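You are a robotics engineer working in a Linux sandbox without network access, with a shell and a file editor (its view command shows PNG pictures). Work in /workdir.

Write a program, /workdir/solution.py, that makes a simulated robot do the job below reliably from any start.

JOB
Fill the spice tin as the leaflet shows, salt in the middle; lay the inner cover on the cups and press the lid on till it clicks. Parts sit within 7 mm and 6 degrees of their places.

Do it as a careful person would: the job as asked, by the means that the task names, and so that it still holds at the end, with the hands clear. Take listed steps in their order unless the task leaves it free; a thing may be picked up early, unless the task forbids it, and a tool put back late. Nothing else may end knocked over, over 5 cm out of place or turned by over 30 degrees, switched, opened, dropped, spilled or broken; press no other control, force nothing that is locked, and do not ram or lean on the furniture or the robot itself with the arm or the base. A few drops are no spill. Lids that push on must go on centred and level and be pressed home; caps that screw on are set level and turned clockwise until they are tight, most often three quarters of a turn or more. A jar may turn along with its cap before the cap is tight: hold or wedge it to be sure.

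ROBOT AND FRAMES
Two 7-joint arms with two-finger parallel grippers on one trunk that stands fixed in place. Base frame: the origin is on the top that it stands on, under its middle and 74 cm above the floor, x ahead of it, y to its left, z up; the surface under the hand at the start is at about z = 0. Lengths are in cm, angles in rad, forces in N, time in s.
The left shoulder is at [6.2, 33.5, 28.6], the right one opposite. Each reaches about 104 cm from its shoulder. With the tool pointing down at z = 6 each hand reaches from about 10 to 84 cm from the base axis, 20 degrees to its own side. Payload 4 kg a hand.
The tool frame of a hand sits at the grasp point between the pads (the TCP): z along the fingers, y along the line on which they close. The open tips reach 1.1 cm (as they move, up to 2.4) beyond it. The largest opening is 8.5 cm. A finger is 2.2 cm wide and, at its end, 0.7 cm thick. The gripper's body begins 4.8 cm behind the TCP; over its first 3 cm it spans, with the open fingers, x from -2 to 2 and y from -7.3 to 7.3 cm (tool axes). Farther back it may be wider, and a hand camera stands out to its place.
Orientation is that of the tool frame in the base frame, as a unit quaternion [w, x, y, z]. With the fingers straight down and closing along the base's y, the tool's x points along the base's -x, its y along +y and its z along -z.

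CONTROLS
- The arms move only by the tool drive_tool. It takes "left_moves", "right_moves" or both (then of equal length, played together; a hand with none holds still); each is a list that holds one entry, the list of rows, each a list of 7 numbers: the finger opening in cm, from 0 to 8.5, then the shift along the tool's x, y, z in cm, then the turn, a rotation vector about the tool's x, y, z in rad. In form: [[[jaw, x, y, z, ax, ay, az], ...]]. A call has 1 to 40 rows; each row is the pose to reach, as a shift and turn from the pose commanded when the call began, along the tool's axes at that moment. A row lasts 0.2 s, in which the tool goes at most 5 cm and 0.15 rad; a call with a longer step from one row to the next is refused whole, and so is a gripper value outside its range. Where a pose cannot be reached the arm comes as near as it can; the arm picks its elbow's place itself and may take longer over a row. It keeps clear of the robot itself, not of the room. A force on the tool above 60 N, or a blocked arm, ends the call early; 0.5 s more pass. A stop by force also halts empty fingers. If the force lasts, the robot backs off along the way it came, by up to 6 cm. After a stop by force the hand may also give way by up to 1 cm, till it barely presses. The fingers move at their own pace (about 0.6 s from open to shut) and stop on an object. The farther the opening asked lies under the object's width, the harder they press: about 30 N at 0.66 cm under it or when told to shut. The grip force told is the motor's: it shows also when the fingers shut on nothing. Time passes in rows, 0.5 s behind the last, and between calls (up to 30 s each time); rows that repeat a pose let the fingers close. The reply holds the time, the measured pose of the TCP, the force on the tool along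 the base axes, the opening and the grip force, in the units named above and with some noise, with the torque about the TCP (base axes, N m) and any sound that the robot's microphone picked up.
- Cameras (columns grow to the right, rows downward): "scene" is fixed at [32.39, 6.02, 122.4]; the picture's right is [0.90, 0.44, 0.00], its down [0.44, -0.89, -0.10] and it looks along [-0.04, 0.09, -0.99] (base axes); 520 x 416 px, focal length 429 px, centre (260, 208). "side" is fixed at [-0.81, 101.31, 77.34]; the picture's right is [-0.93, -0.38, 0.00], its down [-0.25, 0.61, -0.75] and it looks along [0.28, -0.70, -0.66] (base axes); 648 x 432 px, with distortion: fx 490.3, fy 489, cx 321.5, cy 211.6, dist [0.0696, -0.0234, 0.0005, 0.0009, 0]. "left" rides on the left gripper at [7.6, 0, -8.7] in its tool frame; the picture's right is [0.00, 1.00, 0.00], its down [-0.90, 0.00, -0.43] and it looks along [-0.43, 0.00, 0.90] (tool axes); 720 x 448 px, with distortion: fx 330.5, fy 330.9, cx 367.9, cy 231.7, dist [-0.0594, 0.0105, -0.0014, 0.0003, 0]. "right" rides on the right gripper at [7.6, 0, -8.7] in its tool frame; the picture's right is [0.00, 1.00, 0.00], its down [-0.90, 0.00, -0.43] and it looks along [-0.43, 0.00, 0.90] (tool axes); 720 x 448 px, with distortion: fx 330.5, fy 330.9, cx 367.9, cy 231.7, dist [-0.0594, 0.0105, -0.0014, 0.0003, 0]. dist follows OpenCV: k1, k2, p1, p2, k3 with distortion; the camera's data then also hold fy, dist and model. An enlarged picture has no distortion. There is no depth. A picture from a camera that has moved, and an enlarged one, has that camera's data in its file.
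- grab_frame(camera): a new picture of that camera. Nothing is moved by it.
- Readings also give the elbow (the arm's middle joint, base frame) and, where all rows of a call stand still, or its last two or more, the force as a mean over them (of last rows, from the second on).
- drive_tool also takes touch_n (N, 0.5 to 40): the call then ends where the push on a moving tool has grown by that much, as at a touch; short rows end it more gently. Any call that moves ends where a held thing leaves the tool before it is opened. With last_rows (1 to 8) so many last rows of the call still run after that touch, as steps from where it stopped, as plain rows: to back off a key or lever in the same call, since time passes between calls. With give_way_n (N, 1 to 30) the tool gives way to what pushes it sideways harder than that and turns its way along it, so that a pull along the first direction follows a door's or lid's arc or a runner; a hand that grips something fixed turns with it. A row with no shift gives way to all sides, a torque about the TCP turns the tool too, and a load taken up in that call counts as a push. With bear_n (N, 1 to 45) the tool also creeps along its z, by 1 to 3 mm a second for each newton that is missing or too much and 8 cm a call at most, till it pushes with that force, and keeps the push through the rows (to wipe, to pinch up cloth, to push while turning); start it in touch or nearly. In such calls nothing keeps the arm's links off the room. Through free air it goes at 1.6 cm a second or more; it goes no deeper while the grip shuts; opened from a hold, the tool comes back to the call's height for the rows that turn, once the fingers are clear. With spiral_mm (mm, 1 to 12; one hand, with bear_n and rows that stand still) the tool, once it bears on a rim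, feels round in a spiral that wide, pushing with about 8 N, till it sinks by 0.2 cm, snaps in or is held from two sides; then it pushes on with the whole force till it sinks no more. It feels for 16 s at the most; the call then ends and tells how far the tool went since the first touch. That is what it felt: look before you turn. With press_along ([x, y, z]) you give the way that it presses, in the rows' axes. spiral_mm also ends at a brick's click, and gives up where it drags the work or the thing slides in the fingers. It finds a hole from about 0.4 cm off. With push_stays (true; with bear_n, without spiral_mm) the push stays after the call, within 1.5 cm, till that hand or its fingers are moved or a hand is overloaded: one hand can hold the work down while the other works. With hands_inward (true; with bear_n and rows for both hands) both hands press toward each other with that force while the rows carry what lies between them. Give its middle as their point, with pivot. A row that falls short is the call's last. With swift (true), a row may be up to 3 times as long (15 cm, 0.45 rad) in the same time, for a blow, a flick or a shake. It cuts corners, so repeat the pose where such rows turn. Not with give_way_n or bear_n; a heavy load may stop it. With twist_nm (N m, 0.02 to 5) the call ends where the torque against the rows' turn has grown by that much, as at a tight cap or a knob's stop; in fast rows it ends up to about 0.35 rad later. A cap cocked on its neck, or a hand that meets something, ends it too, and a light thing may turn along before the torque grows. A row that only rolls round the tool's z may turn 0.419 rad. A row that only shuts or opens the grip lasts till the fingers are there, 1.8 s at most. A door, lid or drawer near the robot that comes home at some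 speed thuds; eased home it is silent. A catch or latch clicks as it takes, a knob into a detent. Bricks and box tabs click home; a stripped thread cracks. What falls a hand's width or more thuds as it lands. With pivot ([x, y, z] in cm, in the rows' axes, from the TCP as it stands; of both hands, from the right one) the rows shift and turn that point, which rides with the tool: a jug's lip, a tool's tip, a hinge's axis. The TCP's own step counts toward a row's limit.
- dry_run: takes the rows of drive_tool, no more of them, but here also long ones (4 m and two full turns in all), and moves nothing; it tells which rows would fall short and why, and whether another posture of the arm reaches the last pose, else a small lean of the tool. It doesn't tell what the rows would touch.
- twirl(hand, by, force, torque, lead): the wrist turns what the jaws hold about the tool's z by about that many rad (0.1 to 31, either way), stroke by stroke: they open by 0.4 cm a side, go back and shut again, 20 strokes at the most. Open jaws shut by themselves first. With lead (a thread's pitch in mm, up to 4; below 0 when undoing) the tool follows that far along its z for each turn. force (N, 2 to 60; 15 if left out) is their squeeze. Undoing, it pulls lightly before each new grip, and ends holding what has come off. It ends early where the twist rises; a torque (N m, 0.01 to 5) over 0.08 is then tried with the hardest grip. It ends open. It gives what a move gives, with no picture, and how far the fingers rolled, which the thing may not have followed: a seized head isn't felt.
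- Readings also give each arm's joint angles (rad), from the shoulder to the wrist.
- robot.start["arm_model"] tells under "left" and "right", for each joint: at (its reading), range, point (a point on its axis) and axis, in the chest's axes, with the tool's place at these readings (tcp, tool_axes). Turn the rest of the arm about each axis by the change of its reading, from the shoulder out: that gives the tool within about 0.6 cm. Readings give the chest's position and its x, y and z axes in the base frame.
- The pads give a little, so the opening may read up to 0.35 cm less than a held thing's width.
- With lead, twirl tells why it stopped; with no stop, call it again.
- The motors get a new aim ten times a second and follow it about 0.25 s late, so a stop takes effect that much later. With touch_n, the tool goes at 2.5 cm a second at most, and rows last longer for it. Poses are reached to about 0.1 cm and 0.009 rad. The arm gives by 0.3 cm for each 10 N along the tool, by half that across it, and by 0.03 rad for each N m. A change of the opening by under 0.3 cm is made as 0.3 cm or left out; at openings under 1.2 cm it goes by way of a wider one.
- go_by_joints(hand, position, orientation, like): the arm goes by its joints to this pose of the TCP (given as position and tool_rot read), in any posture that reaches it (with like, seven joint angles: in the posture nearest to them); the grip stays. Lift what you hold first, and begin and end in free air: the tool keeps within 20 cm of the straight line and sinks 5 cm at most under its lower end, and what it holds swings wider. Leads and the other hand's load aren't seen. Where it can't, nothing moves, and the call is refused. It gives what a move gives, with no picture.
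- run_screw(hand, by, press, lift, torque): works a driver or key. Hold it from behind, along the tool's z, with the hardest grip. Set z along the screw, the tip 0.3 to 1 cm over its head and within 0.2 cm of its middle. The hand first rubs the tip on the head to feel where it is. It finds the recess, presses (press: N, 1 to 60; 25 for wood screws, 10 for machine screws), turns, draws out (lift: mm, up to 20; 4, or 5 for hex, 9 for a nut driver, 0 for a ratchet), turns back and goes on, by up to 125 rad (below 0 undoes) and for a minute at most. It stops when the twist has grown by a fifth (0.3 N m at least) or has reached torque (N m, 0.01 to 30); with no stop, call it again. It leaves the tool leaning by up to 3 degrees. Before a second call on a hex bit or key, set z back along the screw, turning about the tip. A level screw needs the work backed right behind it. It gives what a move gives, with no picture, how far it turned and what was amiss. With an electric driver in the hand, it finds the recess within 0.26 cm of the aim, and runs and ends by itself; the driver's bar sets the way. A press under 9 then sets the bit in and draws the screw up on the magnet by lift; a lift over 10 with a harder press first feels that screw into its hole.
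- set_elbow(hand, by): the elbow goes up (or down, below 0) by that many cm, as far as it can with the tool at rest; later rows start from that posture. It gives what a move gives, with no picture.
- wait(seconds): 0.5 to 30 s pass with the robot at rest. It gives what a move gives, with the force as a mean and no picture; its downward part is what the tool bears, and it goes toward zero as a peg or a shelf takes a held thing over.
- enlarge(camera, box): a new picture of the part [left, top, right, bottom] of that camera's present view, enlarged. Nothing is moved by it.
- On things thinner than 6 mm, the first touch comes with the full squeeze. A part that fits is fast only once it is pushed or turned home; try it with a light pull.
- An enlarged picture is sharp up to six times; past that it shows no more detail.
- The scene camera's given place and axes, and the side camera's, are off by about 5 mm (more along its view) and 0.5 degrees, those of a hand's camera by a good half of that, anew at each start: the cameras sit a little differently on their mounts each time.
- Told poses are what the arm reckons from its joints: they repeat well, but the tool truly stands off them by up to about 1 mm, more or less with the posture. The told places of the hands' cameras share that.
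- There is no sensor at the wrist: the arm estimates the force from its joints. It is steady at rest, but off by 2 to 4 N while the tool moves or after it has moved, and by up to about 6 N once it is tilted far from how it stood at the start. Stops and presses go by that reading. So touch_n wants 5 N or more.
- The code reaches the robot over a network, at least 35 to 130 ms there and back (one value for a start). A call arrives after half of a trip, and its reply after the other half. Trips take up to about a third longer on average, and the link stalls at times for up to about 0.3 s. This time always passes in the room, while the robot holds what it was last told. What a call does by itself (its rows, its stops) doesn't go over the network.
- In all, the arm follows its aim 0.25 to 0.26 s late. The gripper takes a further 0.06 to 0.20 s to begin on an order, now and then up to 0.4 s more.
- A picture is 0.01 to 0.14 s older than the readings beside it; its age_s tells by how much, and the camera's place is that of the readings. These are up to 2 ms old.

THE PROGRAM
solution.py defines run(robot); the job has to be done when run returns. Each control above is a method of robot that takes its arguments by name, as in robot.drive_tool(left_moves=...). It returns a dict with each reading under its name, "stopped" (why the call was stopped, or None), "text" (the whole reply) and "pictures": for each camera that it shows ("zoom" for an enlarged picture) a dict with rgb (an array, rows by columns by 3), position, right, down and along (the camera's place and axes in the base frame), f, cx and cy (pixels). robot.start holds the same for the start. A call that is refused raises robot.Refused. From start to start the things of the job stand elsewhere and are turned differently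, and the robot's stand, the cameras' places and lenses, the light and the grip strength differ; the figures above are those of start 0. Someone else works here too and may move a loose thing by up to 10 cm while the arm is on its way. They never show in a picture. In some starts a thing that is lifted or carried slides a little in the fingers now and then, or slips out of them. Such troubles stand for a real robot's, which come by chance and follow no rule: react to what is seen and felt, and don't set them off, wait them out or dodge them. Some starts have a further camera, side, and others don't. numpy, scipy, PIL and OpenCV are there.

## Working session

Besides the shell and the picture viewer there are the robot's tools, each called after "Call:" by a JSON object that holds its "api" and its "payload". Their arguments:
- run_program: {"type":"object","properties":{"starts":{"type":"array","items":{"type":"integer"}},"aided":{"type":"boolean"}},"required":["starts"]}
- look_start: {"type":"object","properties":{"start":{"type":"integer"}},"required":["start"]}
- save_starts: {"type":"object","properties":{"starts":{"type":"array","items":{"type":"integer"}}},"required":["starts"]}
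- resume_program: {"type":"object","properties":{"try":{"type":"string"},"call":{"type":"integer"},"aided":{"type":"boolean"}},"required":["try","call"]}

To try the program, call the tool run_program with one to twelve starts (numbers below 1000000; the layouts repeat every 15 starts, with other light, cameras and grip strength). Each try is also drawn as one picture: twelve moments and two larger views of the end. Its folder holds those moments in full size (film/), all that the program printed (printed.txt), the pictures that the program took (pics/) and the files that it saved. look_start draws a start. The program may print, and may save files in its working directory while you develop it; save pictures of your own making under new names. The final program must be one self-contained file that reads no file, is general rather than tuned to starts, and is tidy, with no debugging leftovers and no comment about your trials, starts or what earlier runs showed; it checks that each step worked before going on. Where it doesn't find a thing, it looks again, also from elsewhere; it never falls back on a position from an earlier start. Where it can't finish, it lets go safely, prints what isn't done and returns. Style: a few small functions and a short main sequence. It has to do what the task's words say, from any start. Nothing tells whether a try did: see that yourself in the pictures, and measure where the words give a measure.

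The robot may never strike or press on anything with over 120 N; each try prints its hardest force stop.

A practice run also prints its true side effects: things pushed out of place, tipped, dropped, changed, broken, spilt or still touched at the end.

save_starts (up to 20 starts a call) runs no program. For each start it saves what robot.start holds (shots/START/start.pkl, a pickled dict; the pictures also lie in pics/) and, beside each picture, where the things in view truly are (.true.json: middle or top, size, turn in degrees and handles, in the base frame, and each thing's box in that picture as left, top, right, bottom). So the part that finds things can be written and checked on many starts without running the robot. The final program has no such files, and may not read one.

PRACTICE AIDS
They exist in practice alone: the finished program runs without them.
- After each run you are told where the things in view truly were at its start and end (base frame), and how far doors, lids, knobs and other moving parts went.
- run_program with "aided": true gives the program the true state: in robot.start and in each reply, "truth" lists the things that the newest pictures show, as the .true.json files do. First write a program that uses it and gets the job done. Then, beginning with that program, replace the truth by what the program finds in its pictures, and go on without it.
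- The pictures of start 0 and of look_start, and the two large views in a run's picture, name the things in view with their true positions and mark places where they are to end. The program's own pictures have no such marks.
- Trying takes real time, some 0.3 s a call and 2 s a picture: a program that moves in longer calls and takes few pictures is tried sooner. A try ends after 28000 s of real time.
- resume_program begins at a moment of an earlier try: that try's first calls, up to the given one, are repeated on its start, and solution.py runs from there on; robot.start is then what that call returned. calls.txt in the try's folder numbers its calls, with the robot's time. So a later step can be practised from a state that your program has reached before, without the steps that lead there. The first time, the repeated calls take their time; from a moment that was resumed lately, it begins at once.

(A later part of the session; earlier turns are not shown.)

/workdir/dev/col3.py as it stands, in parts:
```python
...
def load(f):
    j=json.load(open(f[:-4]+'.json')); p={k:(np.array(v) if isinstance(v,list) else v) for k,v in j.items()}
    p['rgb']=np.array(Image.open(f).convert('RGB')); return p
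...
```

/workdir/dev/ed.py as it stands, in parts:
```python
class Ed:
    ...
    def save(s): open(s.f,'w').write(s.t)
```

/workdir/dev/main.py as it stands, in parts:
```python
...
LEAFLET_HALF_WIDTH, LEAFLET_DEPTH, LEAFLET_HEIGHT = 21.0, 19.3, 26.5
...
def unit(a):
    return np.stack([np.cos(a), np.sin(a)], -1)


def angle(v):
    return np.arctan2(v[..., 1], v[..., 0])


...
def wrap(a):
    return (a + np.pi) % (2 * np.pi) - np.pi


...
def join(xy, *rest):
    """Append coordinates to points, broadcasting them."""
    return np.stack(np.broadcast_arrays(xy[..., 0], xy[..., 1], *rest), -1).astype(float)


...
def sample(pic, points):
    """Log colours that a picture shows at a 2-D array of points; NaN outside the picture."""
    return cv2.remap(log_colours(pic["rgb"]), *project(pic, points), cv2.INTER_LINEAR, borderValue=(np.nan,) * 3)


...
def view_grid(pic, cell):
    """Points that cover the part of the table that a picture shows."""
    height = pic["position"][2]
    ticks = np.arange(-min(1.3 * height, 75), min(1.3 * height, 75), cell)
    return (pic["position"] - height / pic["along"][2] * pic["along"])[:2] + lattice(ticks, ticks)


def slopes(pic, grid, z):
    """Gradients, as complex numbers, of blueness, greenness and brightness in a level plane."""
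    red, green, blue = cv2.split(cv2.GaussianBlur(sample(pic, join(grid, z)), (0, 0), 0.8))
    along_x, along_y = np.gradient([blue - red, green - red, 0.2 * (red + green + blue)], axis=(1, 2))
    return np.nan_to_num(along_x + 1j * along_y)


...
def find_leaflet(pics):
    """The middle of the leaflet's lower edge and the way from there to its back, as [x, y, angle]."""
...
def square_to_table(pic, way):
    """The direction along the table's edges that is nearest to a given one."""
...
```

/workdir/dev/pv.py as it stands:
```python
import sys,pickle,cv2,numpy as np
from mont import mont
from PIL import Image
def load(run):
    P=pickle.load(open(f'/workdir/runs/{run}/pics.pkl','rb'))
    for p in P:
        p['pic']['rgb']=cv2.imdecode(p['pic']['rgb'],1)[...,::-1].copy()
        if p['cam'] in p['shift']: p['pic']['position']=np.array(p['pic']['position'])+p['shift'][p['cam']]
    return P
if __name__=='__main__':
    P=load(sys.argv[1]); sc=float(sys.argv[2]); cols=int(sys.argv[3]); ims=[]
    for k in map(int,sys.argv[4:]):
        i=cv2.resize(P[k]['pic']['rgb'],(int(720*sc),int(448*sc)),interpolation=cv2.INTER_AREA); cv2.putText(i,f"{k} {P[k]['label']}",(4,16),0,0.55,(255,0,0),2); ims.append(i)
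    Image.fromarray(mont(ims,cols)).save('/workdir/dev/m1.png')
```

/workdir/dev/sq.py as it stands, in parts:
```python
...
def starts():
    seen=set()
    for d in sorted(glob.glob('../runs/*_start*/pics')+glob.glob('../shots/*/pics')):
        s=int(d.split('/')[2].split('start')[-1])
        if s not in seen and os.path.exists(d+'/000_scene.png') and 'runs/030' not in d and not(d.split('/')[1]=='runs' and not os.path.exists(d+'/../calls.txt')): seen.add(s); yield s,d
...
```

```bash
cd /workdir; sed -n 780,1089p dev/main.py; cat dev/sq.py
```

```text
    seen = {} if room.in_tin("cover") else room.note(pic)
    for name in next(filter(None, layers), []):
        if not confirm(room, pic, name, room.at[name]) and name in seen:
            confirm(room, pic, name, seen[name])
    room.stirred = False


def check_load(hand, pic):
    """Where the held thing's foot is in the tool frame; it is Trouble if that has slid in the fingers."""
    expected = hand.pose()[:3] + hand.rotation().apply(hand.load_offset)
    xy = measure(pic, SHAPES[hand.load], expected[:2], expected[2])
    if xy is None or norm(xy - expected[:2]) > 0.25:
        raise Trouble(f"the {hand.load} has slid in the fingers")
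    return hand.rotation().inv().apply(np.r_[xy, expected[2]] - hand.pose()[:3])


# ---------------------------------------------------------------- handling

def seat_poses(room, name, lean):
    """Poses that set a thing into the tin; beside a ring cup the fingers fit only along the wall."""
    shape, headings = SHAPES[name], angle(room.slot(name)) + turns(2) if name in RING else turns(24)
    poses = holding(room.at["tin"] + room.slot(name), shape.seat_z + shape.hold_z, headings, lean)
    return at_height(poses, CUP_RELEASE) if shape is CUP else poses


def delivers(hand, name, lean):
    """Whether the hand can set the thing into the tin when it holds it with that lean."""
    poses = seat_poses(hand.room, name, lean)
    return (lean == 0 or name not in CUPS) and np.isfinite(hand.strain(poses, SHAPES[name].hold_width)).any()


def grips(hand, name, xy, leans):
    """Poses that take a thing at xy, and their costs; a grip that can't go on into the tin costs more."""
    shape = SHAPES[name]
    poses = holding(xy[..., None, None, :], shape.hold_z, turns(24), leans[:, None])
    detour = np.array([[0 if delivers(hand, name, lean) else 15] for lean in leans])
    return poses, hand.strain(poses, shape.hold_width + 1.8, name) + detour


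def reach_down(hand, name, pose):
    if not hand.feel_down(np.array([at_height(pose, pose[2] + 1.5), pose]), 1.5, pose[2] + 0.3, force=8):
        raise Trouble(f"something is in the way of the grip on the {name}")


def take_hold(hand, name, hold):
    """Shut the fingers on a thing and tell whether they found it no wider than it should be."""
    hand.load, hand.hold = name, hold
    hand.set_jaw(hold.width - 1)
    return hand.read("grip_width") < hold.width + 0.25


def let_go(hand, xy):
    name, hand.load = hand.load, None
    hand.set_jaw(hand.hold.width + 0.55)
    hand.room.put(name, xy)
    hand.rise()


def pick_up(hand, name, poses, costs):
    room, shape = hand.room, SHAPES[name]
    hand.jaw = shape.hold_width + 1.8
    heading, lean = hand.go_above(poses, costs)[3:]
    for height in (3.5, 0):
        reach_down(hand, name, holding(locate(room, hand.picture(), name), shape.hold_z + height, heading, lean))
    held = take_hold(hand, name, Hold(shape.hold_width, shape.hold_z, lean))
    xy = measure(hand.picture(), shape, room.at[name])
    if not held or xy is None or norm(xy - room.at[name]) > 0.5:
        let_go(hand, room.at[name])
        raise Trouble(f"the grip on the {name} is not right")
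    hand.load_offset = hand.rotation().inv().apply(np.r_[xy, 0] - hand.pose()[:3])
    hand.rise()
    hand.load_offset = check_load(hand, hand.picture())


def lower_load(hand):
    """Sink until the load touches, and let go of it."""
    pose = hand.pose()
    on_table = hand.hold.z + PAD * np.cos(pose[4])
    hand.feel_down(at_height(pose, on_table - 1), 0.25, on_table + 0.4)
    let_go(hand, pose[:2] - PAD * np.sin(pose[4]) * unit(pose[3]))


def set_down(hand):
    """Put the load on a free spot of the table from which a hand can take it into the tin."""
    room, name, shape = hand.room, hand.load, SHAPES[hand.load]
    spots = join(room.free_spots[norm(room.free_spots - room.at["tin"]) > TIN.radius], 0)
    free = np.minimum(room.gap_to_things(spots, name), room.gap_to_fixtures(spots)) - shape.radius
    spots, free = spots[free > 1.5, :2], free[free > 1.5]
    onward = [grips(other, name, spots, LEANS[:1])[1].min((1, 2)) + 10 * other.setbacks for other in room.hands]
    costs = 0.2 * norm(spots - hand.pose()[:2]) + 2 * shortfall(free, 6) + 2 * np.min(onward, 0).clip(0, 40)
    poses = holding(spots[:, None], hand.hold.z, turns(12), hand.hold.lean)
    pose = hand.go_above(poses, hand.strain(poses, hand.hold.width + 1, name) + costs[:, None])
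    hand.move(at_height(pose, pose[2] + 2.5), 2)
    lower_load(hand)


def press_home(hand):
    """Push the held lid straight down, harder each time, and tell whether it clicked."""
    for force in (25, 35, 45):
        if not hand.room.clicked:
            hand.follow(hand.pose() - [0, 0, 3.4, 0, 0], 0.1, touch_n=force)
    return hand.room.clicked


def set_into_tin(hand):
    """Lower the load to its seat and let go of it there."""
    room, name, shape = hand.room, hand.load, SHAPES[hand.load]
    poses = seat_poses(room, name, hand.hold.lean)
    pose = hand.go_above(poses, hand.strain(poses, hand.jaw))
    pic, room.stirred = hand.picture(), True
    check_load(hand, pic)
    if shape is CUP:
        locate(room, pic, "tin")
    elif norm(room.at["tin"] - room.note(pic).get("tin", room.at["tin"])) > 2:
        raise Trouble("the tin has moved")
    seat, offset = room.seat(name), hand.rotation().apply(hand.load_offset)
    pose[:2] = seat - offset[:2]
    rim, seated = TIN.height - offset[2], shape.seat_z - offset[2]
    if shape is CUP:
        off_wall = pose - np.r_[0.05 * room.slot(name), 0, 0, 0]
        path = np.array([at_height(off_wall, rim + 0.5), at_height(off_wall, rim - 1), at_height(pose, rim - 1.5)])
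        arrived = hand.feel_down(path, 0.5, rim - 1.2) and hand.feel_down(pose, 0.3, pose[2] + 0.35)
    else:
        hand.move(at_height(pose, rim + 0.8), 1)
        hand.move(at_height(pose, rim + 0.5), 0.1)
        arrived = hand.feel_down(at_height(pose, seated + 0.25), 0.2, seated + 0.45) and (
            press_home(hand) if shape is LID else hand.feel_down(at_height(pose, seated - 0.5), 0.08, seated + 0.12))
    if not arrived:
        raise Trouble(f"the {name} caught on its way in")
    let_go(hand, seat)


def fetch(room, name):
    """Take a thing from the table into the tin, or to where it can be taken on from."""
    hand, poses, costs = cheapest([(hand, *grips(hand, name, room.at[name], LEANS)) for hand in room.hands])
    if name not in CUPS:  # it will hide the tin from this hand's camera
        inspect(hand)
        if not all(map(room.in_place, PARTS[:PARTS.index(name)])):
            return
    pick_up(hand, name, poses, costs)
    (set_into_tin if delivers(hand, name, hand.hold.lean) else set_down)(hand)


def reseat(room, name):
    """Take a cup that stands wrongly in the tin by the inside of its rim, and set it in its place."""
    outward = np.array([room.at[name] - room.at["tin"], room.slot(name)])
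    headings = np.where(norm(outward) > 2, angle(outward), angle(max(outward, key=norm)))
    headings[1] = headings[0] + wrap(2 * (headings[1] - headings[0])) / 2
    poses = join(room.at["tin"] + outward, CUP.seat_z + CUP.height - 0.6 + TIPS, headings + turns(2)[:, None], 0)
    hand, starts, costs = cheapest([(hand, poses[:, 0], hand.strain(poses, 4.6).sum(1) + 5 * hand.parked)
                                    for hand in room.hands])
    hand.jaw, room.stirred = 1.5, True
    start = hand.go_above(starts, costs)
    goal, lift = poses[norm(starts - start).argmin(), 1], 0.2 if norm(outward[1] - outward[0]) < 1 else 5.5
    hand.move(at_height(start, start[2] + 2), 2)
    if not hand.feel_down(start, 0.3, start[2] + 0.3):
        raise Trouble(f"the fingers do not get into the {name}")
    hand.set_jaw(4.6)
    hand.move(at_height(np.array([start, goal]), start[2] + lift), min(lift, 1))
    hand.feel_down(goal, 0.3, goal[2] + 0.3)
    hand.set_jaw(2.8)
    room.put(name, goal[:2])
    hand.rise()


# ---------------------------------------------------------------- righting what has fallen
# Grips are rows of a pose, a Hold and a cost.

def side_grips(shape, lie, top, upright):
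    """Grips across a fallen thing whose upper end points to `top`, to set it down upright or else on its side."""
    holds = [shape.hold_z] if shape is not CUP else [3.4, 2.0] if upright else [3.5, 2.25, 1.0]
    hold, heading, lean = combinations(holds, angle(top) + turns(24), np.linspace(-0.8, 0.8, 17)).T
    pads = lie[:3] + (hold - shape.edge_z / 2)[:, None] * top
    pitch, roll = np.arctan2(unit(heading) @ top[:2], top[2]), np.abs(unit(heading + np.pi / 2) @ top[:2])
    level = lean - pitch + (0 if upright else np.copysign(np.pi / 2, pitch))
    rest_lean = level.clip(-1.1, 0.8)
    tilt = np.abs(level - rest_lean)  # what is left for the thing to settle by itself
    rest_z = hold * np.cos(tilt) + shape.radius * np.sin(tilt) if upright else shape.radius
    cost = 60 * roll + 15 * np.abs(level) + 20 * tilt + (0 if upright else 45)
    details = np.broadcast_arrays(shape.hold_width, rest_z, rest_lean, cost)
    return np.column_stack([holding(pads[:, :2], pads[:, 2], heading, lean), *details])[(roll < 0.45) & (tilt < 0.5)]


def end_grips(lie):
    """Grips on the top of a lying cup's two ends, for when the fingers have no room at its sides."""
    high, aside, heading = combinations([1.2, 2.2], [-1.2, 0, 1.2], angle(lie[3:]) + np.pi / 2 + turns(2)).T
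    poses = holding(lie[:2] + aside[:, None] * unit(heading), lie[2] + high, heading, 0)
    cost = 55 + 5 * (high + np.abs(aside)) + 100 * lie[5]
    return np.column_stack([poses, *np.broadcast_arrays(CUP.height, CUP.radius + high, 0, cost)])


def grips_on_fallen(room, shape, lie, top):
    """The grips that stand a thing up, or that lay a cup on the table, where its two ends can be told apart."""
    lying, options = shape is CUP and lie[5] < 0.35, []
    if top is not None and not (lying and room.over_tin(lie[:2])):
        options.append(side_grips(shape, lie, top, upright=True))
    if shape is CUP:
        options.append(side_grips(shape, lie, lie[3:], upright=False))
    if lying:
        options.append(end_grips(lie))
    poses, holds, costs = np.hsplit(np.vstack(options).repeat(3, 0), [5, 8])
    across, off_centre = unit(poses[:, 3] + np.pi / 2), np.resize([-0.3, 0, 0.3], costs.shape)
    poses[:, :2] += off_centre * across
    fingers = poses[:, :2] + np.multiply.outer([-0.5, 0.5], (holds[:, :1] + FINGER_ROOM) * across)
    astride_wall = np.not_equal(*(norm(fingers - room.at["tin"]) < TIN.radius)) & (poses[:, 2] - TIPS < TIN.height)
    again = sum((norm(poses[:, :3] - tried[:3]) < 4) * np.cos(poses[:, 3] - tried[3]) ** 2 for tried in room.tried)
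    return poses, holds, np.where(astride_wall, np.inf, (costs + 20 * np.abs(off_centre))[:, 0] + 30 * again)


def rescue(room, name):
    """Take a thing that has fallen askew, turn it level in the air and set it down on the table."""
    shape, (lie, top) = SHAPES[name], room.fallen.pop(name)
    if room.clicked:
        raise Hopeless("the lid clicked, but is not seen in its place")
    poses, holds, costs = grips_on_fallen(room, shape, lie, top)
    jaws, room.at[name], room.stirred = holds[:, 0] + FINGER_ROOM, lie[:2], True
    hand, poses, costs = cheapest([
        (hand, poses, costs + hand.strain(poses, jaws) + 80 * shortfall(hand.clearance(poses, jaws, name), 0.3))
        for hand in room.hands])
    pose = hand.go_above(poses, costs)
    hold = Hold(*holds[norm(poses - pose).argmin()])
    hand.jaw = hold.width + FINGER_ROOM
    room.tried.append(pose)
    reach_down(hand, name, pose)
    if take_hold(hand, name, hold):
        hand.rise(CRUISE + shape.radius * norm(lie[3:5]))
        set_down(hand)
    else:
        let_go(hand, lie[:2])
    room.lost.add(name)


# ---------------------------------------------------------------- the job

def free_hands(room):
    """Set down what is held and lift the hands clear."""
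    for hand in room.hands:
        if hand.load:
            set_down(hand)
        hand.rise()


def persist(room, step, *arguments):
    """Do a step; after a mishap, get the hands free and begin it again from what is seen then."""
    for hand in room.hands:
        hand.setbacks = 0
    for _ in range(ATTEMPTS):
        try:
            free_hands(room)
            return step(*arguments)
        except Trouble as trouble:
            reason = trouble
    raise Hopeless(reason)


def survey(room):
    """Find every thing, and the stretch of table between them."""
    for hand in room.hands:
        hand.park()
        room.note(hand.picture())
    room.overview()
    for name in ["tin"] + PARTS:
        find(room, name)
    pairs = np.array(list(itertools.combinations(room.at.values(), 2)))
    room.free_spots = np.unique(np.linspace(pairs[:, 0], pairs[:, 1], 12).reshape(-1, 2).round(), axis=0)


def assemble(room, names):
    """Work until the camera has shown all of these parts in their places."""
    for _ in range(ATTEMPTS):
        lost = [name for name in names if name in room.lost]
        wrong = [name for name in names if not room.in_place(name)]
        if lost:
            find(room, lost[-1])
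            if lost[-1] in room.fallen:
                rescue(room, lost[-1])
        elif room.stirred:
            inspect(hand_at_work(room))
        elif not wrong:
            return
        elif not room.in_tin(wrong[0]):
            fetch(room, wrong[0])
        elif wrong[0] in CUPS:
            reseat(room, wrong[0])
        else:
            room.lost.add(wrong[0])
    raise Hopeless("the parts do not stay in their places")


def retire(hand):
    """Park the hand; a load that it can't take anywhere is put down on the spot."""
    with suppress(Hopeless):
        persist(hand.room, hand.park)
    if hand.load:
        with suppress(Trouble):
            lower_load(hand)


def run(robot):
    room = Room(robot)
    try:
        persist(room, survey, room)
        for hand in room.hands:
            persist(room, calibrate, hand)
        for count in range(len(PARTS)):
            persist(room, assemble, room, PARTS[:count + 1])
    except Hopeless as reason:
        print(f"Not finished: {reason}. Not in place: {', '.join(itertools.filterfalse(room.in_place, PARTS))}.")
    for hand in room.hands:
        retire(hand)
import sys,glob,os,json,pickle,numpy as np
from main import *
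from col3 import load
def starts():
    seen=set()
    for d in sorted(glob.glob('../runs/*_start*/pics')+glob.glob('../shots/*/pics')):
        s=int(d.split('/')[2].split('start')[-1])
        if s not in seen and os.path.exists(d+'/000_scene.png') and 'runs/030' not in d and not(d.split('/')[1]=='runs' and not os.path.exists(d+'/../calls.txt')): seen.add(s); yield s,d
LEAF={0:-3,1:-11,2:-7,3:9,4:8,5:-49,6:-1,7:-5,8:-2,9:12,10:-1,11:0,12:12,13:-7,14:-1}
if __name__=='__main__':
    E=[]
    for s,d in starts():
        b=np.degrees(square_to_table(load(d+'/000_scene.png'),np.radians(LEAF[s%15])))-(-46 if s%15==5 else 0); E.append((s,b))
    E=np.array(E); print(len(E),'sd',E[np.abs(E[:,1])<2,1].std(),[(int(s),int(s%15),round(b,1)) for s,b in E if abs(b)>1.4])
```

```bash
cd /workdir/dev; cat col3.py | head -30; cat > sq2.py <<'EOF'
from sq import *
import matplotlib
EOF
python3 -c "import matplotlib" ; ls ../runs/039_start4014/pics | head; ls ../shots | wc -l
cat > sqv.py <<'EOF'
from sq import *
import sys
S=dict(starts())
out=[]
for s in map(int,sys.argv[1:]):
    d=S[s]
    pics=[load(d+f'/000_{c}.png') for c in ('scene','right','left')]
    leaf=find_leaflet(pics)
    pic=pics[0]; grid=view_grid(pic,0.5)
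    slope=slopes(pic,grid,0)[0]
    off=np.degrees(wrap(4*(np.angle(slope)))/4)
    w=np.abs(slope)**2
    hsv=np.dstack([((off+45)*2).astype(np.uint8),np.full(off.shape,255,np.uint8),np.clip(np.abs(slope)*1500,0,255).astype(np.uint8)])
    im=cv2.cvtColor(hsv,cv2.COLOR_HSV2BGR)[::-1,::-1]
    raw=np.nan_to_num(np.exp(sample(pic,join(grid,0)))-20).astype(np.uint8)[::-1,::-1,::-1]
    out.append(np.hstack([cv2.resize(raw,None,fx=2,fy=2),cv2.resize(im,None,fx=2,fy=2)]))
    print(s,leaf,np.degrees(leaf[2]),np.degrees(square_to_table(pic,leaf[2])))
cv2.imwrite('m1.png',np.vstack(out))
EOF
python3 sqv.py 4014 64
```

```text
import sys, json, glob, pickle, numpy as np
from main import *
from PIL import Image
from multiprocessing import Pool
import pv
cv2.setNumThreads(1)
N={"mustard seed cup":"mustard",**{n+" cup":n for n in CUPS}}
def load(f):
    j=json.load(open(f[:-4]+'.json')); p={k:(np.array(v) if isinstance(v,list) else v) for k,v in j.items()}
    p['rgb']=np.array(Image.open(f).convert('RGB')); return p
def truth(s):
    T={}
    for f in glob.glob(f'../shots/{s}/*/*.true.json'):
        for t in json.load(open(f))['things']: T[t['name']]=t
    return T
def take(p,name,xy,z,src,cam,tag):
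    u,v=project(p,np.r_[xy,z]); h,w=p['rgb'].shape[:2]
    if not(8<u<w-8 and 8<v<h-8): return []
    c,r,s=fit_circle(p,CUP,xy,z,(0.9,0.15))
    if s<(0.5 if z>4.7 else 0.35) or abs(r-CUP.edge_radius)>0.2 or norm(c-xy)>(1.3 if cam=='scene' or z<4.7 else 0.8): return []
    mouth=np.r_[c,z]; disc=np.linspace(0.5,2.1,5)[:,None,None]*unit(turns(24))
    seen=sample(p,mouth+disc@facing(p,mouth,UP)[:2])
    if np.isnan(seen).any(): return []
    L=log_colours(p['rgb'][::4,::4]).reshape(-1,3); blue=L[:,2]-L[:,0]>0.25
    return [dict(name=name,seen=seen,tab=np.median(L[blue],0),src=src,cam=cam,tin=z>4.7,share=s,tag=tag,dist=norm(p['position']-mouth),cos=direction(p['position']-mouth)[2],xy=c)]
def job(a):
    kind,d=a; out=[]
    if kind=='shot':
        st=pickle.load(open(f'../shots/{d}/start.pkl','rb'))
        for cam in ('scene','left','right'):
000_left.json
000_left.png
000_right.json
000_right.png
000_scene.json
000_scene.png
000_side.json
000_side.png
006_right.json
006_right.png
75
4014 [47.96812321 28.45069356  0.198     ] 11.344564343590438 12.59456434359044
64 [45.92280222 22.54324224  0.134     ] 7.677634454753153 2.4276344547531514Traceback (most recent call last):
  File "<string>", line 1, in <module>
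    import matplotlib
ModuleNotFoundError: No module named 'matplotlib'
```

View /workdir/dev/m1.png

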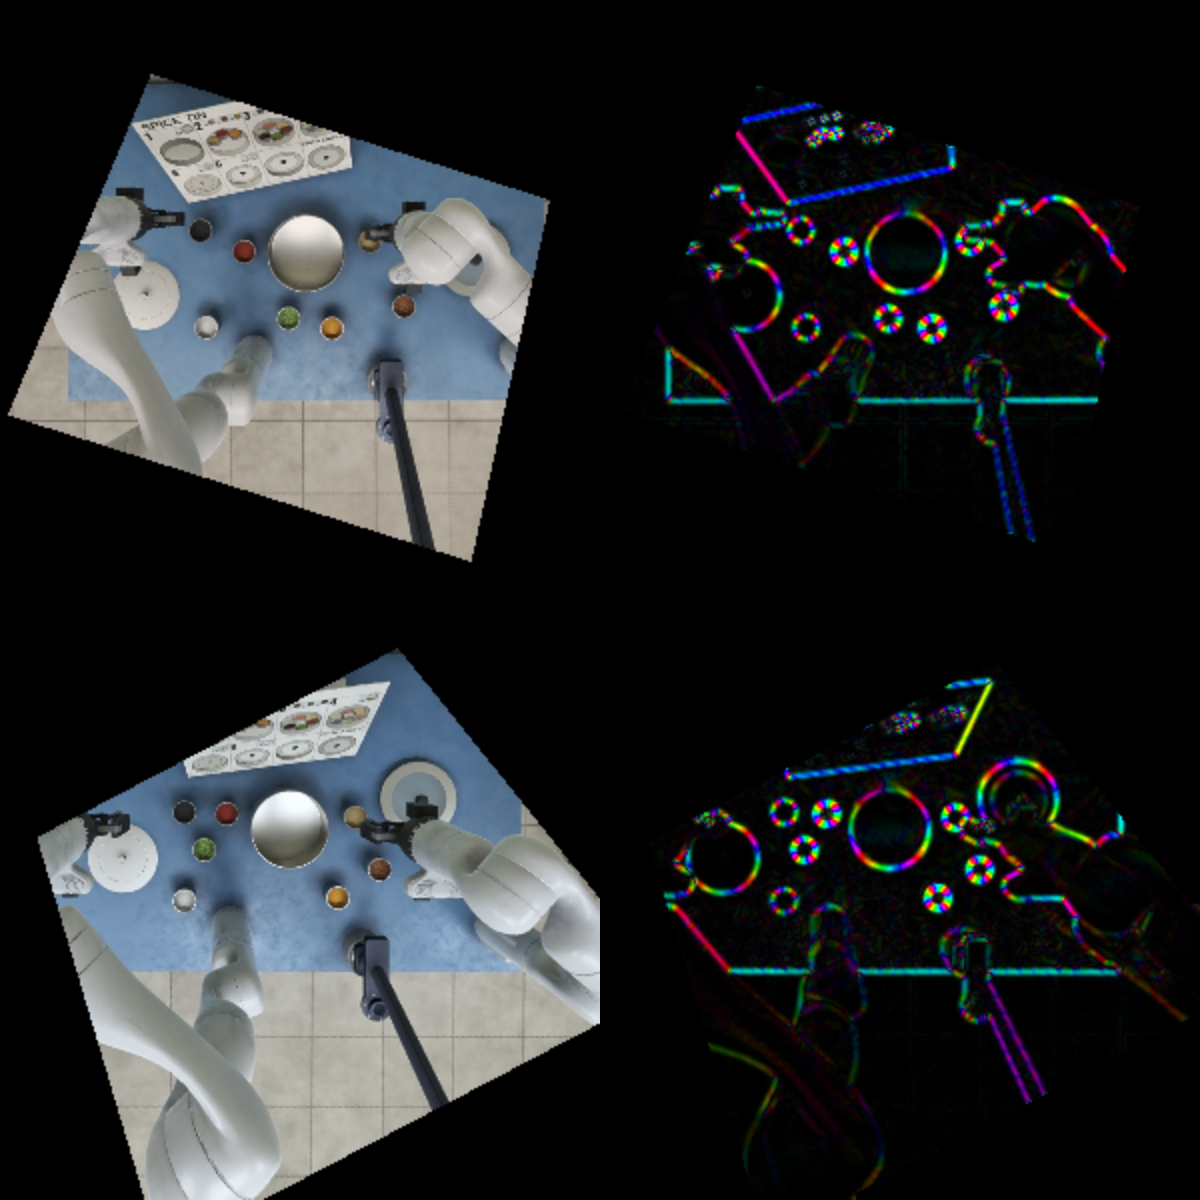

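```bash
cd /workdir/dev; cat ed.py; cat > sq3.py <<'EOF'
from sq import *
from multiprocessing import Pool
cv2.setNumThreads(1)
def gapl(leaflet, points):
    offset, z = points[..., :2] - leaflet[:2], points[..., 2]
    behind, aside = offset @ unit(leaflet[2]), offset @ unit(leaflet[2] + np.pi / 2)
    over_face = (z * LEAFLET_DEPTH - behind * LEAFLET_HEIGHT) / np.hypot(LEAFLET_DEPTH, LEAFLET_HEIGHT)
    return np.max([over_face, np.abs(aside) - LEAFLET_HALF_WIDTH, z - LEAFLET_HEIGHT], 0)
def prof(pic, leaflet, mask=True, p=4):
    grid = view_grid(pic, 0.5)
    slope = slopes(pic, grid, 0)[0]
    points, slope = grid[np.abs(slope) > 0.02], slope[np.abs(slope) > 0.02]
    clear = gapl(leaflet, np.linspace(pic["position"], join(points, 0), 60)).min(0) > 3
    if not mask: clear[:]=True
    def straightness(way):
        votes = np.histogram(points @ unit(way), 3000, (-150, 150), weights=clear * np.real(slope * np.exp(-1j * way)))[0]
        return (gaussian_filter1d(votes, 4) ** p).sum()
    ways = leaflet[2] + np.arange(-0.4, 0.4, 0.002)
    return ways, np.array([straightness(w) + straightness(w + np.pi / 2) for w in ways])
def job(a):
    s,d=a
    try: pics=[load(d+f'/000_{c}.png') for c in ('scene','right','left')]
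    except Exception as e: return None
    leaf=find_leaflet(pics); true=np.radians(-46 if s%15==5 else 0)
    out=[s,np.degrees(leaf[2]-true)]
    for mask in (True,False):
        w,sc=prof(pics[0],leaf,mask)
        b=w[sc.argmax()]
        out+=[np.degrees(b-true), (sc[np.abs(w-b)>0.06].max()/sc.max())**0.25]
    return out
if __name__=='__main__':
    import os
    with Pool(os.cpu_count()) as P: R=np.array([r for r in P.map(job,list(starts())) if r])
    np.save('sq3.npy',R)
    print(len(R))
    for k,n in ((2,'mask'),(4,'nomask')):
        print(n,'mean',R[:,k].mean(),'sd',R[:,k].std(),'max',np.abs(R[:,k]).max(),'second',np.sort(R[:,k+1])[-5:].round(2), R[np.argsort(R[:,k+1])[-5:],0])
    for l in range(15):
        m=R[:,0]%15==l; print(l,m.sum(),'leaf',R[m,1].mean().round(1),R[m,1].std().round(1),R[m,1].min().round(1),R[m,1].max().round(1),'sq',R[m,2].mean().round(2),R[m,2].std().round(2))
EOF
nproc; time python3 sq3.py
```

```text
class Ed:
    def __init__(s,f='main.py'): s.f=f; s.t=open(f).read()
    def rep(s,a,b):
        assert s.t.count(a)==1,(s.t.count(a),a)
        s.t=s.t.replace(a,b)
    def save(s): open(s.f,'w').write(s.t)
2
159
mask mean 0.17014960526818212 sd 2.0796975322326836 max 17.990874767108004 second [0.86 0.86 0.88 0.91 0.95] [3027.  125. 2028. 3018. 4013.]
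nomask mean 0.20330188020656942 sd 2.2403690632010824 max 18.79301568029116 second [0.91 0.91 0.94 0.95 0.99] [ 125. 3027.   68. 3037. 2028.]
0 11 leaf -2.8 0.7 -3.7 -1.1 sq 0.03 0.21
1 12 leaf -10.8 0.4 -11.7 -9.9 sq 0.0 0.31
2 11 leaf -6.9 0.3 -7.7 -6.3 sq 0.03 0.26
3 11 leaf 9.0 0.4 8.3 9.5 sq 0.58 1.35
4 12 leaf 7.9 0.5 7.2 8.9 sq 0.14 0.35
5 19 leaf -2.4 1.2 -4.8 0.6 sq 0.97 0.31
6 12 leaf -0.7 0.7 -1.9 0.7 sq 0.0 0.3
7 12 leaf -4.5 0.6 -5.4 -3.3 sq 0.02 0.4
8 11 leaf -2.1 0.4 -2.6 -1.5 sq 0.14 7.61
9 11 leaf 12.0 0.5 11.3 12.9 sq -0.08 0.24
10 8 leaf -1.2 0.4 -1.9 -0.6 sq 0.0 0.24
11 8 leaf 0.4 0.5 -0.7 0.9 sq 0.07 0.26
12 7 leaf 11.8 0.6 10.7 12.5 sq -0.08 0.2
13 7 leaf -6.3 0.3 -6.8 -5.7 sq -0.2 0.38
14 7 leaf -1.3 0.3 -1.7 -0.7 sq 0.05 0.34
real	4m27.391s
user	7m24.511s
sys	1m19.904s
```

```bash
cd /workdir; head -60 runs/039_start4013/log.txt; ls runs/039_start4013/pics | grep png | tr '\n' ' '; cat dev/mm.py; cat dev/wrap.py; cat dev/drop.py; cat dev/plan_all.py
```

```text
  11.9 #2 park<survey right [ 36.02 -15.86  23.12   1.57  -0.  ] w 8.52 gf 0.0 F [-1.5 -1.3 -1.7] q [ 0.8  0.2  0.3  1.9 -0.1  1.   1.1] el 1 
  15.9 #3 park<survey right [ 34.01 -32.94  20.06  -0.     0.01] w 8.52 gf 0.0 F [ 0.   0.7 -0.9] q [ 0.6  0.1  0.7  2.2 -0.1  0.9  0.1] el 2 
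  15.9 #4 pic 0 right survey
  21.5 #6 park<survey left [15.66 67.71 20.    1.3   0.  ] w 8.52 gf 0.0 F [ 2.1 -1.6 -0.7] q [-0.8  0.3  0.6  2.  -0.2  1.   0.2] el -4 
  21.5 #7 pic 1 left survey
  21.5 #8 pic 2 scene survey
  28.1 #10 calibrate<calibrate right [32.18 -5.41 18.64  1.31  0.  ] w 8.52 gf 0.1 F [ 1.7 -0.5 -0.8] q [ 1.   0.3  0.2  1.9 -0.1  0.9  0.6] el 2 
  31.7 #11 calibrate<calibrate right [31.85 19.57 16.94  2.62  0.  ] w 8.52 gf 0.0 F [-0.9 -1.8 -0.6] q [ 1.1  0.8 -0.1  1.2  0.1  1.2  1.4] el -2 
  31.7 #12 pic 3 right calibrate<calibrate
  31.7    FIT calibrate<calibrate tin [31.09 19.49] dr 0.16 q 0.84 moved 0.78 err [-0.11  0.09]
  36.3 #14 calibrate<calibrate right [31.85 19.58 17.04  1.05 -0.  ] w 8.52 gf 0.2 F [-1.6  0.7 -2. ] q [ 1.2  0.8  0.3  1.2 -0.2  1.2  0.1] el 3 
  36.3 #15 pic 4 right calibrate<calibrate
  36.3    FIT calibrate<calibrate tin [31.33 19.7 ] dr 0.16 q 0.90 moved 0.54 err [0.13 0.3 ]
  40.9 #17 calibrate<calibrate right [31.85 19.58 16.99 -0.53 -0.  ] w 8.52 gf 0.1 F [ 2.   0.6 -1.1] q [ 1.4  0.8  0.6  1.2 -0.5  1.3 -1.3] el 9 
  40.9 #18 pic 5 right calibrate<calibrate
  40.9    FIT calibrate<calibrate tin [31.51 19.44] dr 0.17 q 0.96 moved 0.38 err [0.31 0.04]
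  40.9 CAL right [-0.33  0.09  0.33]
  46.0 #20 park<calibrate<calibrate right [ 34.06 -33.07  20.08   0.    -0.  ] w 8.52 gf 0.0 F [-0.4 -0.8  0.4] q [ 0.8  0.1  0.9  2.2 -0.1  0.9  0.1] el 2 
  50.7 #22 calibrate<calibrate left [31.28 19.44 16.81  1.05 -0.  ] w 8.52 gf 0.1 F [ 1.2  1.7 -0.6] q [ 0.3  0.2 -0.2  2.2  0.   0.8 -1.6] el 2 
  50.7 #23 pic 6 left calibrate<calibrate
  50.7    FIT calibrate<calibrate tin [31.41 19.33] dr -0.27 q 0.87 moved 0.17 err [ 0.21 -0.07]
  55.3 #25 calibrate<calibrate left [31.3  19.53 17.01 -0.53 -0.  ] w 8.52 gf 0.0 F [ 1.1 -0.5 -1. ] q [ 0.1  0.2 -0.4  2.2  0.1  0.8 -0.1] el 3 
  55.3 #26 pic 7 left calibrate<calibrate
  55.3    FIT calibrate<calibrate tin [31.25 19.09] dr -0.25 q 0.92 moved 0.39 err [ 0.05 -0.31]
  60.0 #28 calibrate<calibrate left [31.31 19.42 17.05 -2.09 -0.  ] w 8.52 gf 0.0 F [ 0.9  0.7 -0.9] q [-0.1  0.2 -0.7  2.2  0.2  0.8  1.4] el 5 
  60.0 #29 pic 8 left calibrate<calibrate
  60.0    FIT calibrate<calibrate tin [30.96 19.24] dr -0.27 q 0.90 moved 0.43 err [-0.24 -0.16]
  60.0 CAL left [ 0.08 -0.17 -0.54]
  63.5 #31 pick_up left [32.88  3.87 14.42 -1.05  0.01] w 7.51 gf 0.1 F [ 1.1  1.7 -0.6] q [ 0.5  0.5 -0.4  1.9  0.2  0.8  0. ] el 6 
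  63.5 #32 pic 9 left pick_up
  63.5    FIT pick_up coriander [32.49  3.59] dr 0.01 q 0.96 moved 0.15 err [-0.11 -0.11]
  67.2 #33 pick_up left [32.46  3.6   8.76 -1.05 -0.  ] w 7.51 gf 0.1 F [0.7 0.3 1. ] q [ 0.6  0.6 -0.3  2.   0.3  0.7 -0.1] el 6 
  67.2 #34 pic 10 left pick_up
  67.2    FIT pick_up coriander [32.53  3.56] dr 0.01 q 0.79 moved 0.07 err [-0.07 -0.14]
  69.8 #35 pick_up left [32.52  3.58  5.37 -1.05 -0.  ] w 7.51 gf 0.1 F [0.2 1.2 0.5] q [ 0.6  0.6 -0.3  2.   0.3  0.6 -0.1] el 6 
  69.8 HOLD coriander [32.52  3.58  5.37 -1.05 -0.  ] hold [5.7 3.9 0. ]
  71.4 #36 pick_up left [32.53  3.57  5.39 -1.05 -0.01] w 5.69 gf 20.0 F [0.3 0.8 0.6] q [ 0.6  0.6 -0.3  2.   0.3  0.6 -0.1] el 6 
  71.4 #37 pic 11 left pick_up
  71.4    FIT pick_up coriander [32.59  3.56] dr 0.05 q 0.74 moved 0.06 err [-0.01 -0.14]
  73.8 #38 pick_up left [32.57  3.46 14.46 -1.05  0.  ] w 5.69 gf 20.2 F [-0.3  1.6 -3. ] q [ 0.6  0.4 -0.4  1.9  0.2  0.8  0. ] el 6 
  73.8 #39 pic 12 left pick_up
  73.8    FIT pick_up coriander [32.6   3.48] dr 0.07 q 0.73 moved 0.03 err [ 0.   -0.12]
  77.8 #41 set_into_tin left [33.65 16.52 14.49  0.27 -0.  ] w 6.91 gf 0.0 F [ 0.8  1.5 -0.8] q [ 0.5  0.3 -0.   2.1  0.   0.7 -0.8] el 1 
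  79.9 #43 pic 13 left set_into_tin
  79.9 #44 pic 14 scene set_into_tin
  81.6 #45 set_into_tin left [33.65 16.5  14.51  0.27 -0.  ] w 4.72 gf 0.1 F [ 1.2  1.7 -0.5] q [ 0.5  0.3 -0.   2.2  0.   0.7 -0.8] el 1 
  81.6 TROUBLE set_into_tin the coriander is not in the fingers
  81.6 #46 pic 15 scene find
  85.8 #48 search_at<find left [38.55 17.8  16.99  0.26 -0.  ] w 8.52 gf 0.1 F [-1.1  1.5 -2. ] q [ 0.4  0.3 -0.   2.   0.   0.8 -0.7] el 1 
  85.8 #49 pic 16 left search_at<find
  85.8    FIT search_at<find coriander [33.82 15.49] dr -0.12 q 0.13 moved 1.03 err [ 1.92 -4.51]
  91.3 #51 search_at<find left [31.09 20.82 16.94  2.1   0.01] w 8.52 gf 0.0 F [ 1.5 -0.4 -1. ] q [ 0.7  0.1  0.3  2.2 -0.1  0.8 -2.5] el -1 
  91.3 #52 pic 17 left search_at<find
  91.3    FIT search_at<find coriander [33.36 17.13] dr 0.12 q 0.17 moved 0.69 err [ 1.46 -2.87]
  97.1 #54 search_at<find left [31.77 16.23 16.96  0.13  0.  ] w 8.52 gf 0.1 F [ 1.2  1.  -0.4] q [ 0.5  0.2 -0.   2.1  0.   0.8 -0.7] el 1 
 101.7 #55 search_at<find left [32.45 11.69 16.99 -1.83 -0.  ] w 8.52 gf 0.0 F [-0.3  1.9 -0.8] q [ 0.3  0.3 -0.4  2.   0.2  0.8  1. ] el 5 
 101.7 #56 pic 18 left search_at<find
 101.7    FIT search_at<find coriander [32.88 15.83] dr 0.28 q 0.17 moved 1.03 err [ 0.98 -4.17]
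 101.7 LIE coriander [31.75 19.99  3.1  -0.29  0.95  0.08] tilt 86 match 0.65 true [31.9, 20.0, 3.3] tilt 90
 117.1 #58 search_at<find left [31.04 20.93 16.96 -0.    0.01] w 8.52 gf 0.1 F [ 1.1 -0.5 -0.9] q [ 0.4  0.1 -0.1  2.2  0.   0.8 -0.5] el 1 
000_left.png 000_right.png 000_scene.png 000_side.png 006_right.png 010_left.png 011_scene.png 016_right.png 020_right.png 023_right.png 030_left.png 033_left.png 037_left.png 041_left.png 043_left.png 047_left.png 049_left.png 054_left.png 055_scene.png 057_scene.png 060_left.png 064_left.png 070_left.png 076_left.png 081_left.png 096_scene.png 099_left.png 103_left.png 108_left.png 115_left.png 119_left.png 136_scene.png 139_right.png 142_right.png 145_right.png 148_right.png 151_right.png 153_right.png 156_right.png 164_right.png 170_left.png 172_left.png 175_left.png 177_left.png 181_left.png 182_scene.png 184_scene.png 187_left.png 190_left.png 195_left.png 198_left.png 203_left.png 216_scene.png 219_left.png 222_left.png 226_left.png 230_left.png 234_left.png 249_scene.png 252_left.png 255_left.png 260_right.png 262_right.png 266_right.png 268_right.png 271_right.png 278_right.png 281_right.png 284_right.png 287_right.png 289_right.png 293_right.png 294_scene.png 296_scene.png 299_right.png 302_right.png 306_right.png 309_right.png 314_right.png 330_scene.png 333_left.png 336_left.png 340_left.png 343_left.png 348_left.png 364_scene.png 367_right.png 370_right.png 373_right.png 375_right.png 378_right.png 380_right.png 383_right.png 391_right.png 394_right.png 396_right.png 399_right.png 401_right.png 405_right.png 406_scene.png 408_scene.png 411_right.png 414_right.png 418_right.png 422_right.png 427_right.png 442_scene.png 445_left.png 448_left.png 453_left.png 457_left.png 463_left.png 478_scene.png 481_left.png 485_left.png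 488_left.png 490_left.png 493_left.png 495_left.png 498_left.png 505_left.png 511_right.png 513_right.png 516_right.png 518_right.png 529_left.png 531_left.png 534_left.png 536_left.png 541_left.png 542_scene.png 544_scene.png 547_left.png 550_left.png 555_right.png 557_right.png 560_right.png 562_right.png 565_right.png 572_right.png 577_left.png 580_left.png 583_left.png 585_left.png 589_left.png 590_scene.png 592_scene.png 595_left.png 598_left.png 602_left.png 605_left.png 609_left.png 622_scene.png 625_left.png 628_left.png 631_left.png 633_left.png 636_left.png 638_left.png 641_left.png 648_left.png 660_left.png 664_left.png 666_left.png 669_left.png 671_left.png 680_left.png 682_left.png 685_left.png 687_left.png 691_left.png 692_scene.png 694_scene.png 697_left.png 700_left.png 703_left.png 706_left.png 707_scene.png 710_left.png 713_left.png 716_left.png 717_scene.png 720_left.png 723_left.png 726_left.png 727_scene.png 730_left.png 733_left.png 736_left.png 737_scene.png 740_left.png 743_left.png 747_left.png 748_scene.png 751_left.png 754_left.png 757_left.png 758_scene.png 761_left.png 764_left.png 767_left.png 768_scene.png 771_left.png 774_left.png 777_left.png 778_scene.png 781_left.png 784_left.png 787_left.png 788_scene.png 791_left.png 794_left.png 798_left.png 799_scene.png 802_left.png 805_left.png 808_left.png 809_scene.png 812_left.png 815_left.png 819_left.png 820_scene.png 823_left.png 826_left.png 829_left.png 830_scene.png 833_left.png 836_left.png 840_left.png 841_scene.png 844_left.png 847_left.png 850_left.png import sys,glob
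from PIL import Image, ImageDraw
d=sys.argv[1]; ns=sys.argv[2:]
ims=[]
for n in ns:
    f=sorted(glob.glob(f'{d}/pics/{int(n):03d}_*.png'))[0]
    im=Image.open(f).convert('RGB').resize((480,299)); ImageDraw.Draw(im).text((4,4),f.split('/')[-1],fill=(255,255,0)); ims.append(im)
W=3; H=(len(ims)+W-1)//W
m=Image.new('RGB',(480*W,299*H))
for i,im in enumerate(ims): m.paste(im,(480*(i%W),299*(i//W)))
m.save('/workdir/dev/m1.png')


# ---------------------------------------------------------------- development wrapper
import pickle as _pickle, traceback as _tb, sys as _sys
_TRUE = {"spice tin": "tin", "inner cover": "cover", "window lid": "lid", "mustard seed cup": "mustard", **{n + " cup": n for n in CUPS}}
_L = dict(txt=[], pics=[], truth={}, clock=0, events=[])
np.set_printoptions(suppress=True, precision=2)
class _Stop(Exception): pass
def _log(*a): _L["txt"].append(f"{_L['clock']:6.1f} " + " ".join(map(str, a)))
def _where():
    f, names = _sys._getframe(), []
    while f:
        if f.f_code.co_name in ("find", "calibrate", "inspect", "pick_up", "let_go", "set_down", "set_into_tin", "reseat", "press_home", "rescue", "search_at", "park", "survey", "free_hands"): names.append(f.f_code.co_name)
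        f = f.f_back
    return "<".join(names)
_call = Room.call
def _logged_call(self, control, **kw):
    r = _call(self, control, **kw); _L["room"] = self
    if _L["clock"] > _L.get("since", 0) + 750: _L["since"] = 1e9; _L["events"].append("GAVE UP"); raise _Stop()
    _L["clock"] = r.get("clock", _L["clock"]); _L["n"] = _L.get("n", 0) + 1
    for t in r.get("truth", []):
        if t["name"] in _TRUE: _L["truth"][_TRUE[t["name"]]] = t
    if control in ("drive_tool", "set_elbow"):
        h = self.hands["left_moves" in kw or kw.get("hand") == "left"]
        if control == "set_elbow": _log("ELBOW"); _L["elbow"] = _L.get("elbow", 0) + 1
        extra = [l[:110] for l in r["text"].split("\n") if not l.startswith(("clock", "left", "right", "chest"))]
        _log(f"#{_L['n']}", _where(), h.side, h.pose(), "w", h.read("grip_width"), "gf", h.read("finger_force"), "F", h.read("wrist_force"), "q", h.read("joint angles").round(1), "el %.0f" % ((h.read("elbow") - h.shoulder)[:2] @ unit(angle(h.wrist(h.pose())) + np.pi / 2)), extra or "")
    elif control == "dry_run":
        if "every row" not in r["text"]: _log("DRY", _where(), r["text"][:260]); _L["events"].append("dry")
    elif control == "grab_frame":
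        p = dict(r["pictures"][kw["camera"]]); p["rgb"] = cv2.imencode(".jpg", p["rgb"][..., ::-1], [1, 95])[1]
        _L["pics"].append(dict(label=_where(), cam=kw["camera"], pic=p, truth=dict(_L["truth"]), clock=_L["clock"], shift={h.side: h.rotation().apply(h.camera_shift) for h in self.hands}))
        _log(f"#{_L['n']} pic", len(_L["pics"]) - 1, kw["camera"], _where())
    return r
Room.call = _logged_call
_fit = fit_circle
def fit_circle(pic, shape, xy, z, *a):
    c, r, q = _fit(pic, shape, xy, z, *a)
    near = [(norm(np.array(t["centre"][:2]) - c), n) for n, t in _L["truth"].items() if SHAPES[n] is shape]
    n = min(near)[1] if near else "?"
    _log("   FIT", _where(), n, c, f"dr {r - shape.edge_radius:.2f} q {q:.2f} moved {norm(c - xy):.2f} err", c - _L["truth"][n]["centre"][:2] if near else "")
    return c, r, q
_init = Trouble.__init__
def _trouble(self, *a):
    _init(self, *a); _log("TROUBLE", _where(), *a); _L["events"].append(f"{_L['clock']:.0f}s {a[0]}")
Trouble.__init__ = _trouble
_assemble, _slide, _cal, _fit_lie, _rescue, _take = assemble, reseat, calibrate, fit_lie, rescue, take_hold
def assemble(room, names):
    _assemble(room, names); _L["since"] = _L["clock"]; T = _L["truth"]; name = names[-1]
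    _log("PLACED", name, "seen", room.at[name] - room.at["tin"] - room.slot(name), "true", np.subtract(T[name]["centre"], T["tin"]["centre"])[:2] - room.slot(name) if name in T and "tin" in T else "")
def _true(name):
    t = _L["truth"].get(name); return f"true {t['centre']} tilt {t['tilt']}" if t else ""
def fit_lie(room, pics, name, xy):
    lie, match = _fit_lie(room, pics, name, xy)
    _log("LIE", name, lie, "tilt %.0f match %.2f" % (np.degrees(np.arccos(lie[5])), match), _true(name)); return lie, match
def rescue(room, name):
    lie, top = room.fallen[name]
    _log("RESCUE", name, lie, top, _true(name)); _L["events"].append(f"{_L['clock']:.0f}s RESCUE {name} tilt {np.degrees(np.arccos(lie[5])):.0f} r {norm(lie[:2] - room.at['tin']):.0f} z {lie[2]:.0f}" + (" nomouth" if top is None else ""))
    _rescue(room, name)
def take_hold(hand, name, hold):
    _log("HOLD", name, hand.pose(), "hold", np.array(hold)); return _take(hand, name, hold)
def reseat(room, name):
    _log("SLIDE", name, room.at[name] - room.seat(name)); _L["events"].append(f"reseat {name} {norm(room.at[name] - room.seat(name)):.2f}"); return _slide(room, name)
def calibrate(hand):
    _cal(hand); _log("CAL", hand.side, hand.camera_shift)
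_run = run
def run(robot):
    try: _run(robot)
    except Exception as e: _log(_tb.format_exc()); print(_tb.format_exc()[-700:] if type(e).__name__ != "_Stop" else "")
    open("log.txt", "w").write("\n".join(_L["txt"]) + "\n"); _pickle.dump(_L["pics"], open("pics.pkl", "wb"))
    print("events:", [e for e in _L["events"] if e != "dry"], "dry", _L["events"].count("dry"), "elbow", _L.get("elbow", 0))


# ---------------------------------------------------------------- development only: let go near the tin to make test cases
import os as _os
_rng, _dropped = np.random.default_rng(), set()
_drive = Hand.drive
def _in(name):
    f = _sys._getframe()
    while f:
        if f.f_code.co_name == name: return True
        f = f.f_back
def _dropping_drive(self, rows, **options):
    name = self.load
    if name and name not in _dropped and _in("travel") and _in("set_into_tin"):
        if "plan" not in _L: _L["plan"] = _PLAN()
        d = norm((self.read("position") + self.rotation().apply(np.array(rows)[:, 1:4]))[:, :2] - self.room.at["tin"])
        limit = _rng.uniform(4, 12.5) if name in CUPS else _rng.uniform(1, 18)
        k = np.flatnonzero(d < max(limit, d[-1] + 0.05 if d[-1] < 7 else 0))
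        if len(k) and name in _L["plan"]:
            _dropped.add(name); k = k[0]
            rows = [[r[0] + 2.2 * (i >= k)] + r[1:] for i, r in enumerate(rows[:k + 3])]
            self.room.call("drive_tool", **{f"{self.side}_moves": [rows]})
            self.room.call("wait", seconds=1.5)
            self.room.call("grab_frame", camera=self.side); self.room.call("grab_frame", camera="scene")
            _L["events"].append(f"DROP {name} at {d[k]:.0f}"); _L["dropped"] = name
            rows = [[self.jaw, 0, 0, 0, 0, 0, 0]] * 3
    return _drive(self, rows, **options)
Hand.drive = _dropping_drive
def _PLAN():
    return PARTS
```

```bash
cd /workdir/dev; python3 -c "
import numpy as np
np.set_printoptions(suppress=True,precision=2)
R=np.load('sq3.npy'); print(R[(np.abs(R[:,2])>1.3)|(R[:,3]>0.7)])"; python3 sqv.py 2028 4013
```

```text
[[   0.     -2.64   -0.23    0.71   -0.34    0.76]
 [   7.     -4.13   -0.23    0.71   -0.23    0.89]
 [  15.     -3.44   -0.11    0.71   -0.34    0.79]
 [  16.    -11.12    0.      0.75    0.      0.89]
 [  39.     11.57    0.23    0.7     0.11    0.72]
 [ 200.     -2.7     1.42    0.51    1.42    0.53]
 [  48.      9.51    0.      0.77    0.      0.79]
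 [  52.     -3.9    -0.11    0.71   -0.23    0.82]
 [  66.     -0.57    0.23    0.81    0.23    0.81]
 [  68.     -2.64  -17.65    0.79  -17.65    0.94]
 [  80.     -2.47    0.51    0.71    0.51    0.7 ]
 [1000.     -1.15   -0.11    0.82   -0.11    0.79]
 [1010.     -2.7     1.31    0.69    1.31    0.69]
 [2028.      8.48    3.32    0.88    9.74    0.99]
 [4003.     -6.19   -0.92    0.74   -0.92    0.72]
 [4004.     -1.72    0.69    0.81    0.57    0.82]
 [4013.     -2.06   17.99    0.95   18.79    0.9 ]
 [ 105.     -2.41    0.23    0.8     0.      0.89]
 [ 108.      9.28   -0.23    0.76   -0.23    0.79]
 [ 118.     -6.42    0.23    0.7     0.23    0.76]
 [ 125.     -2.7     1.19    0.86    0.85    0.91]
 [ 170.     -3.73    0.85    0.72    0.85    0.72]
 [3000.     -2.86    0.11    0.72   -0.11    0.84]
 [3018.      9.17    3.55    0.91    3.55    0.88]
 [3026.     -0.69    0.11    0.8     0.23    0.7 ]
 [3027.     12.49    0.      0.86    0.      0.91]
 [3032.     -7.68   -0.57    0.74   -0.57    0.82]
 [3035.     -4.76    1.42    0.61    1.42    0.62]
 [3037.     -4.35   -0.23    0.79   -0.34    0.95]
 [3038.     -1.83    0.8     0.76    0.69    0.85]]
2028 [47.38945834 27.92897908  0.148     ] 8.47977536793632 0.22977536793632122
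4013 [ 4.47228022e+01  2.35832422e+01 -3.60000000e-02] -2.0626480624708448 -0.8126480624708429
```

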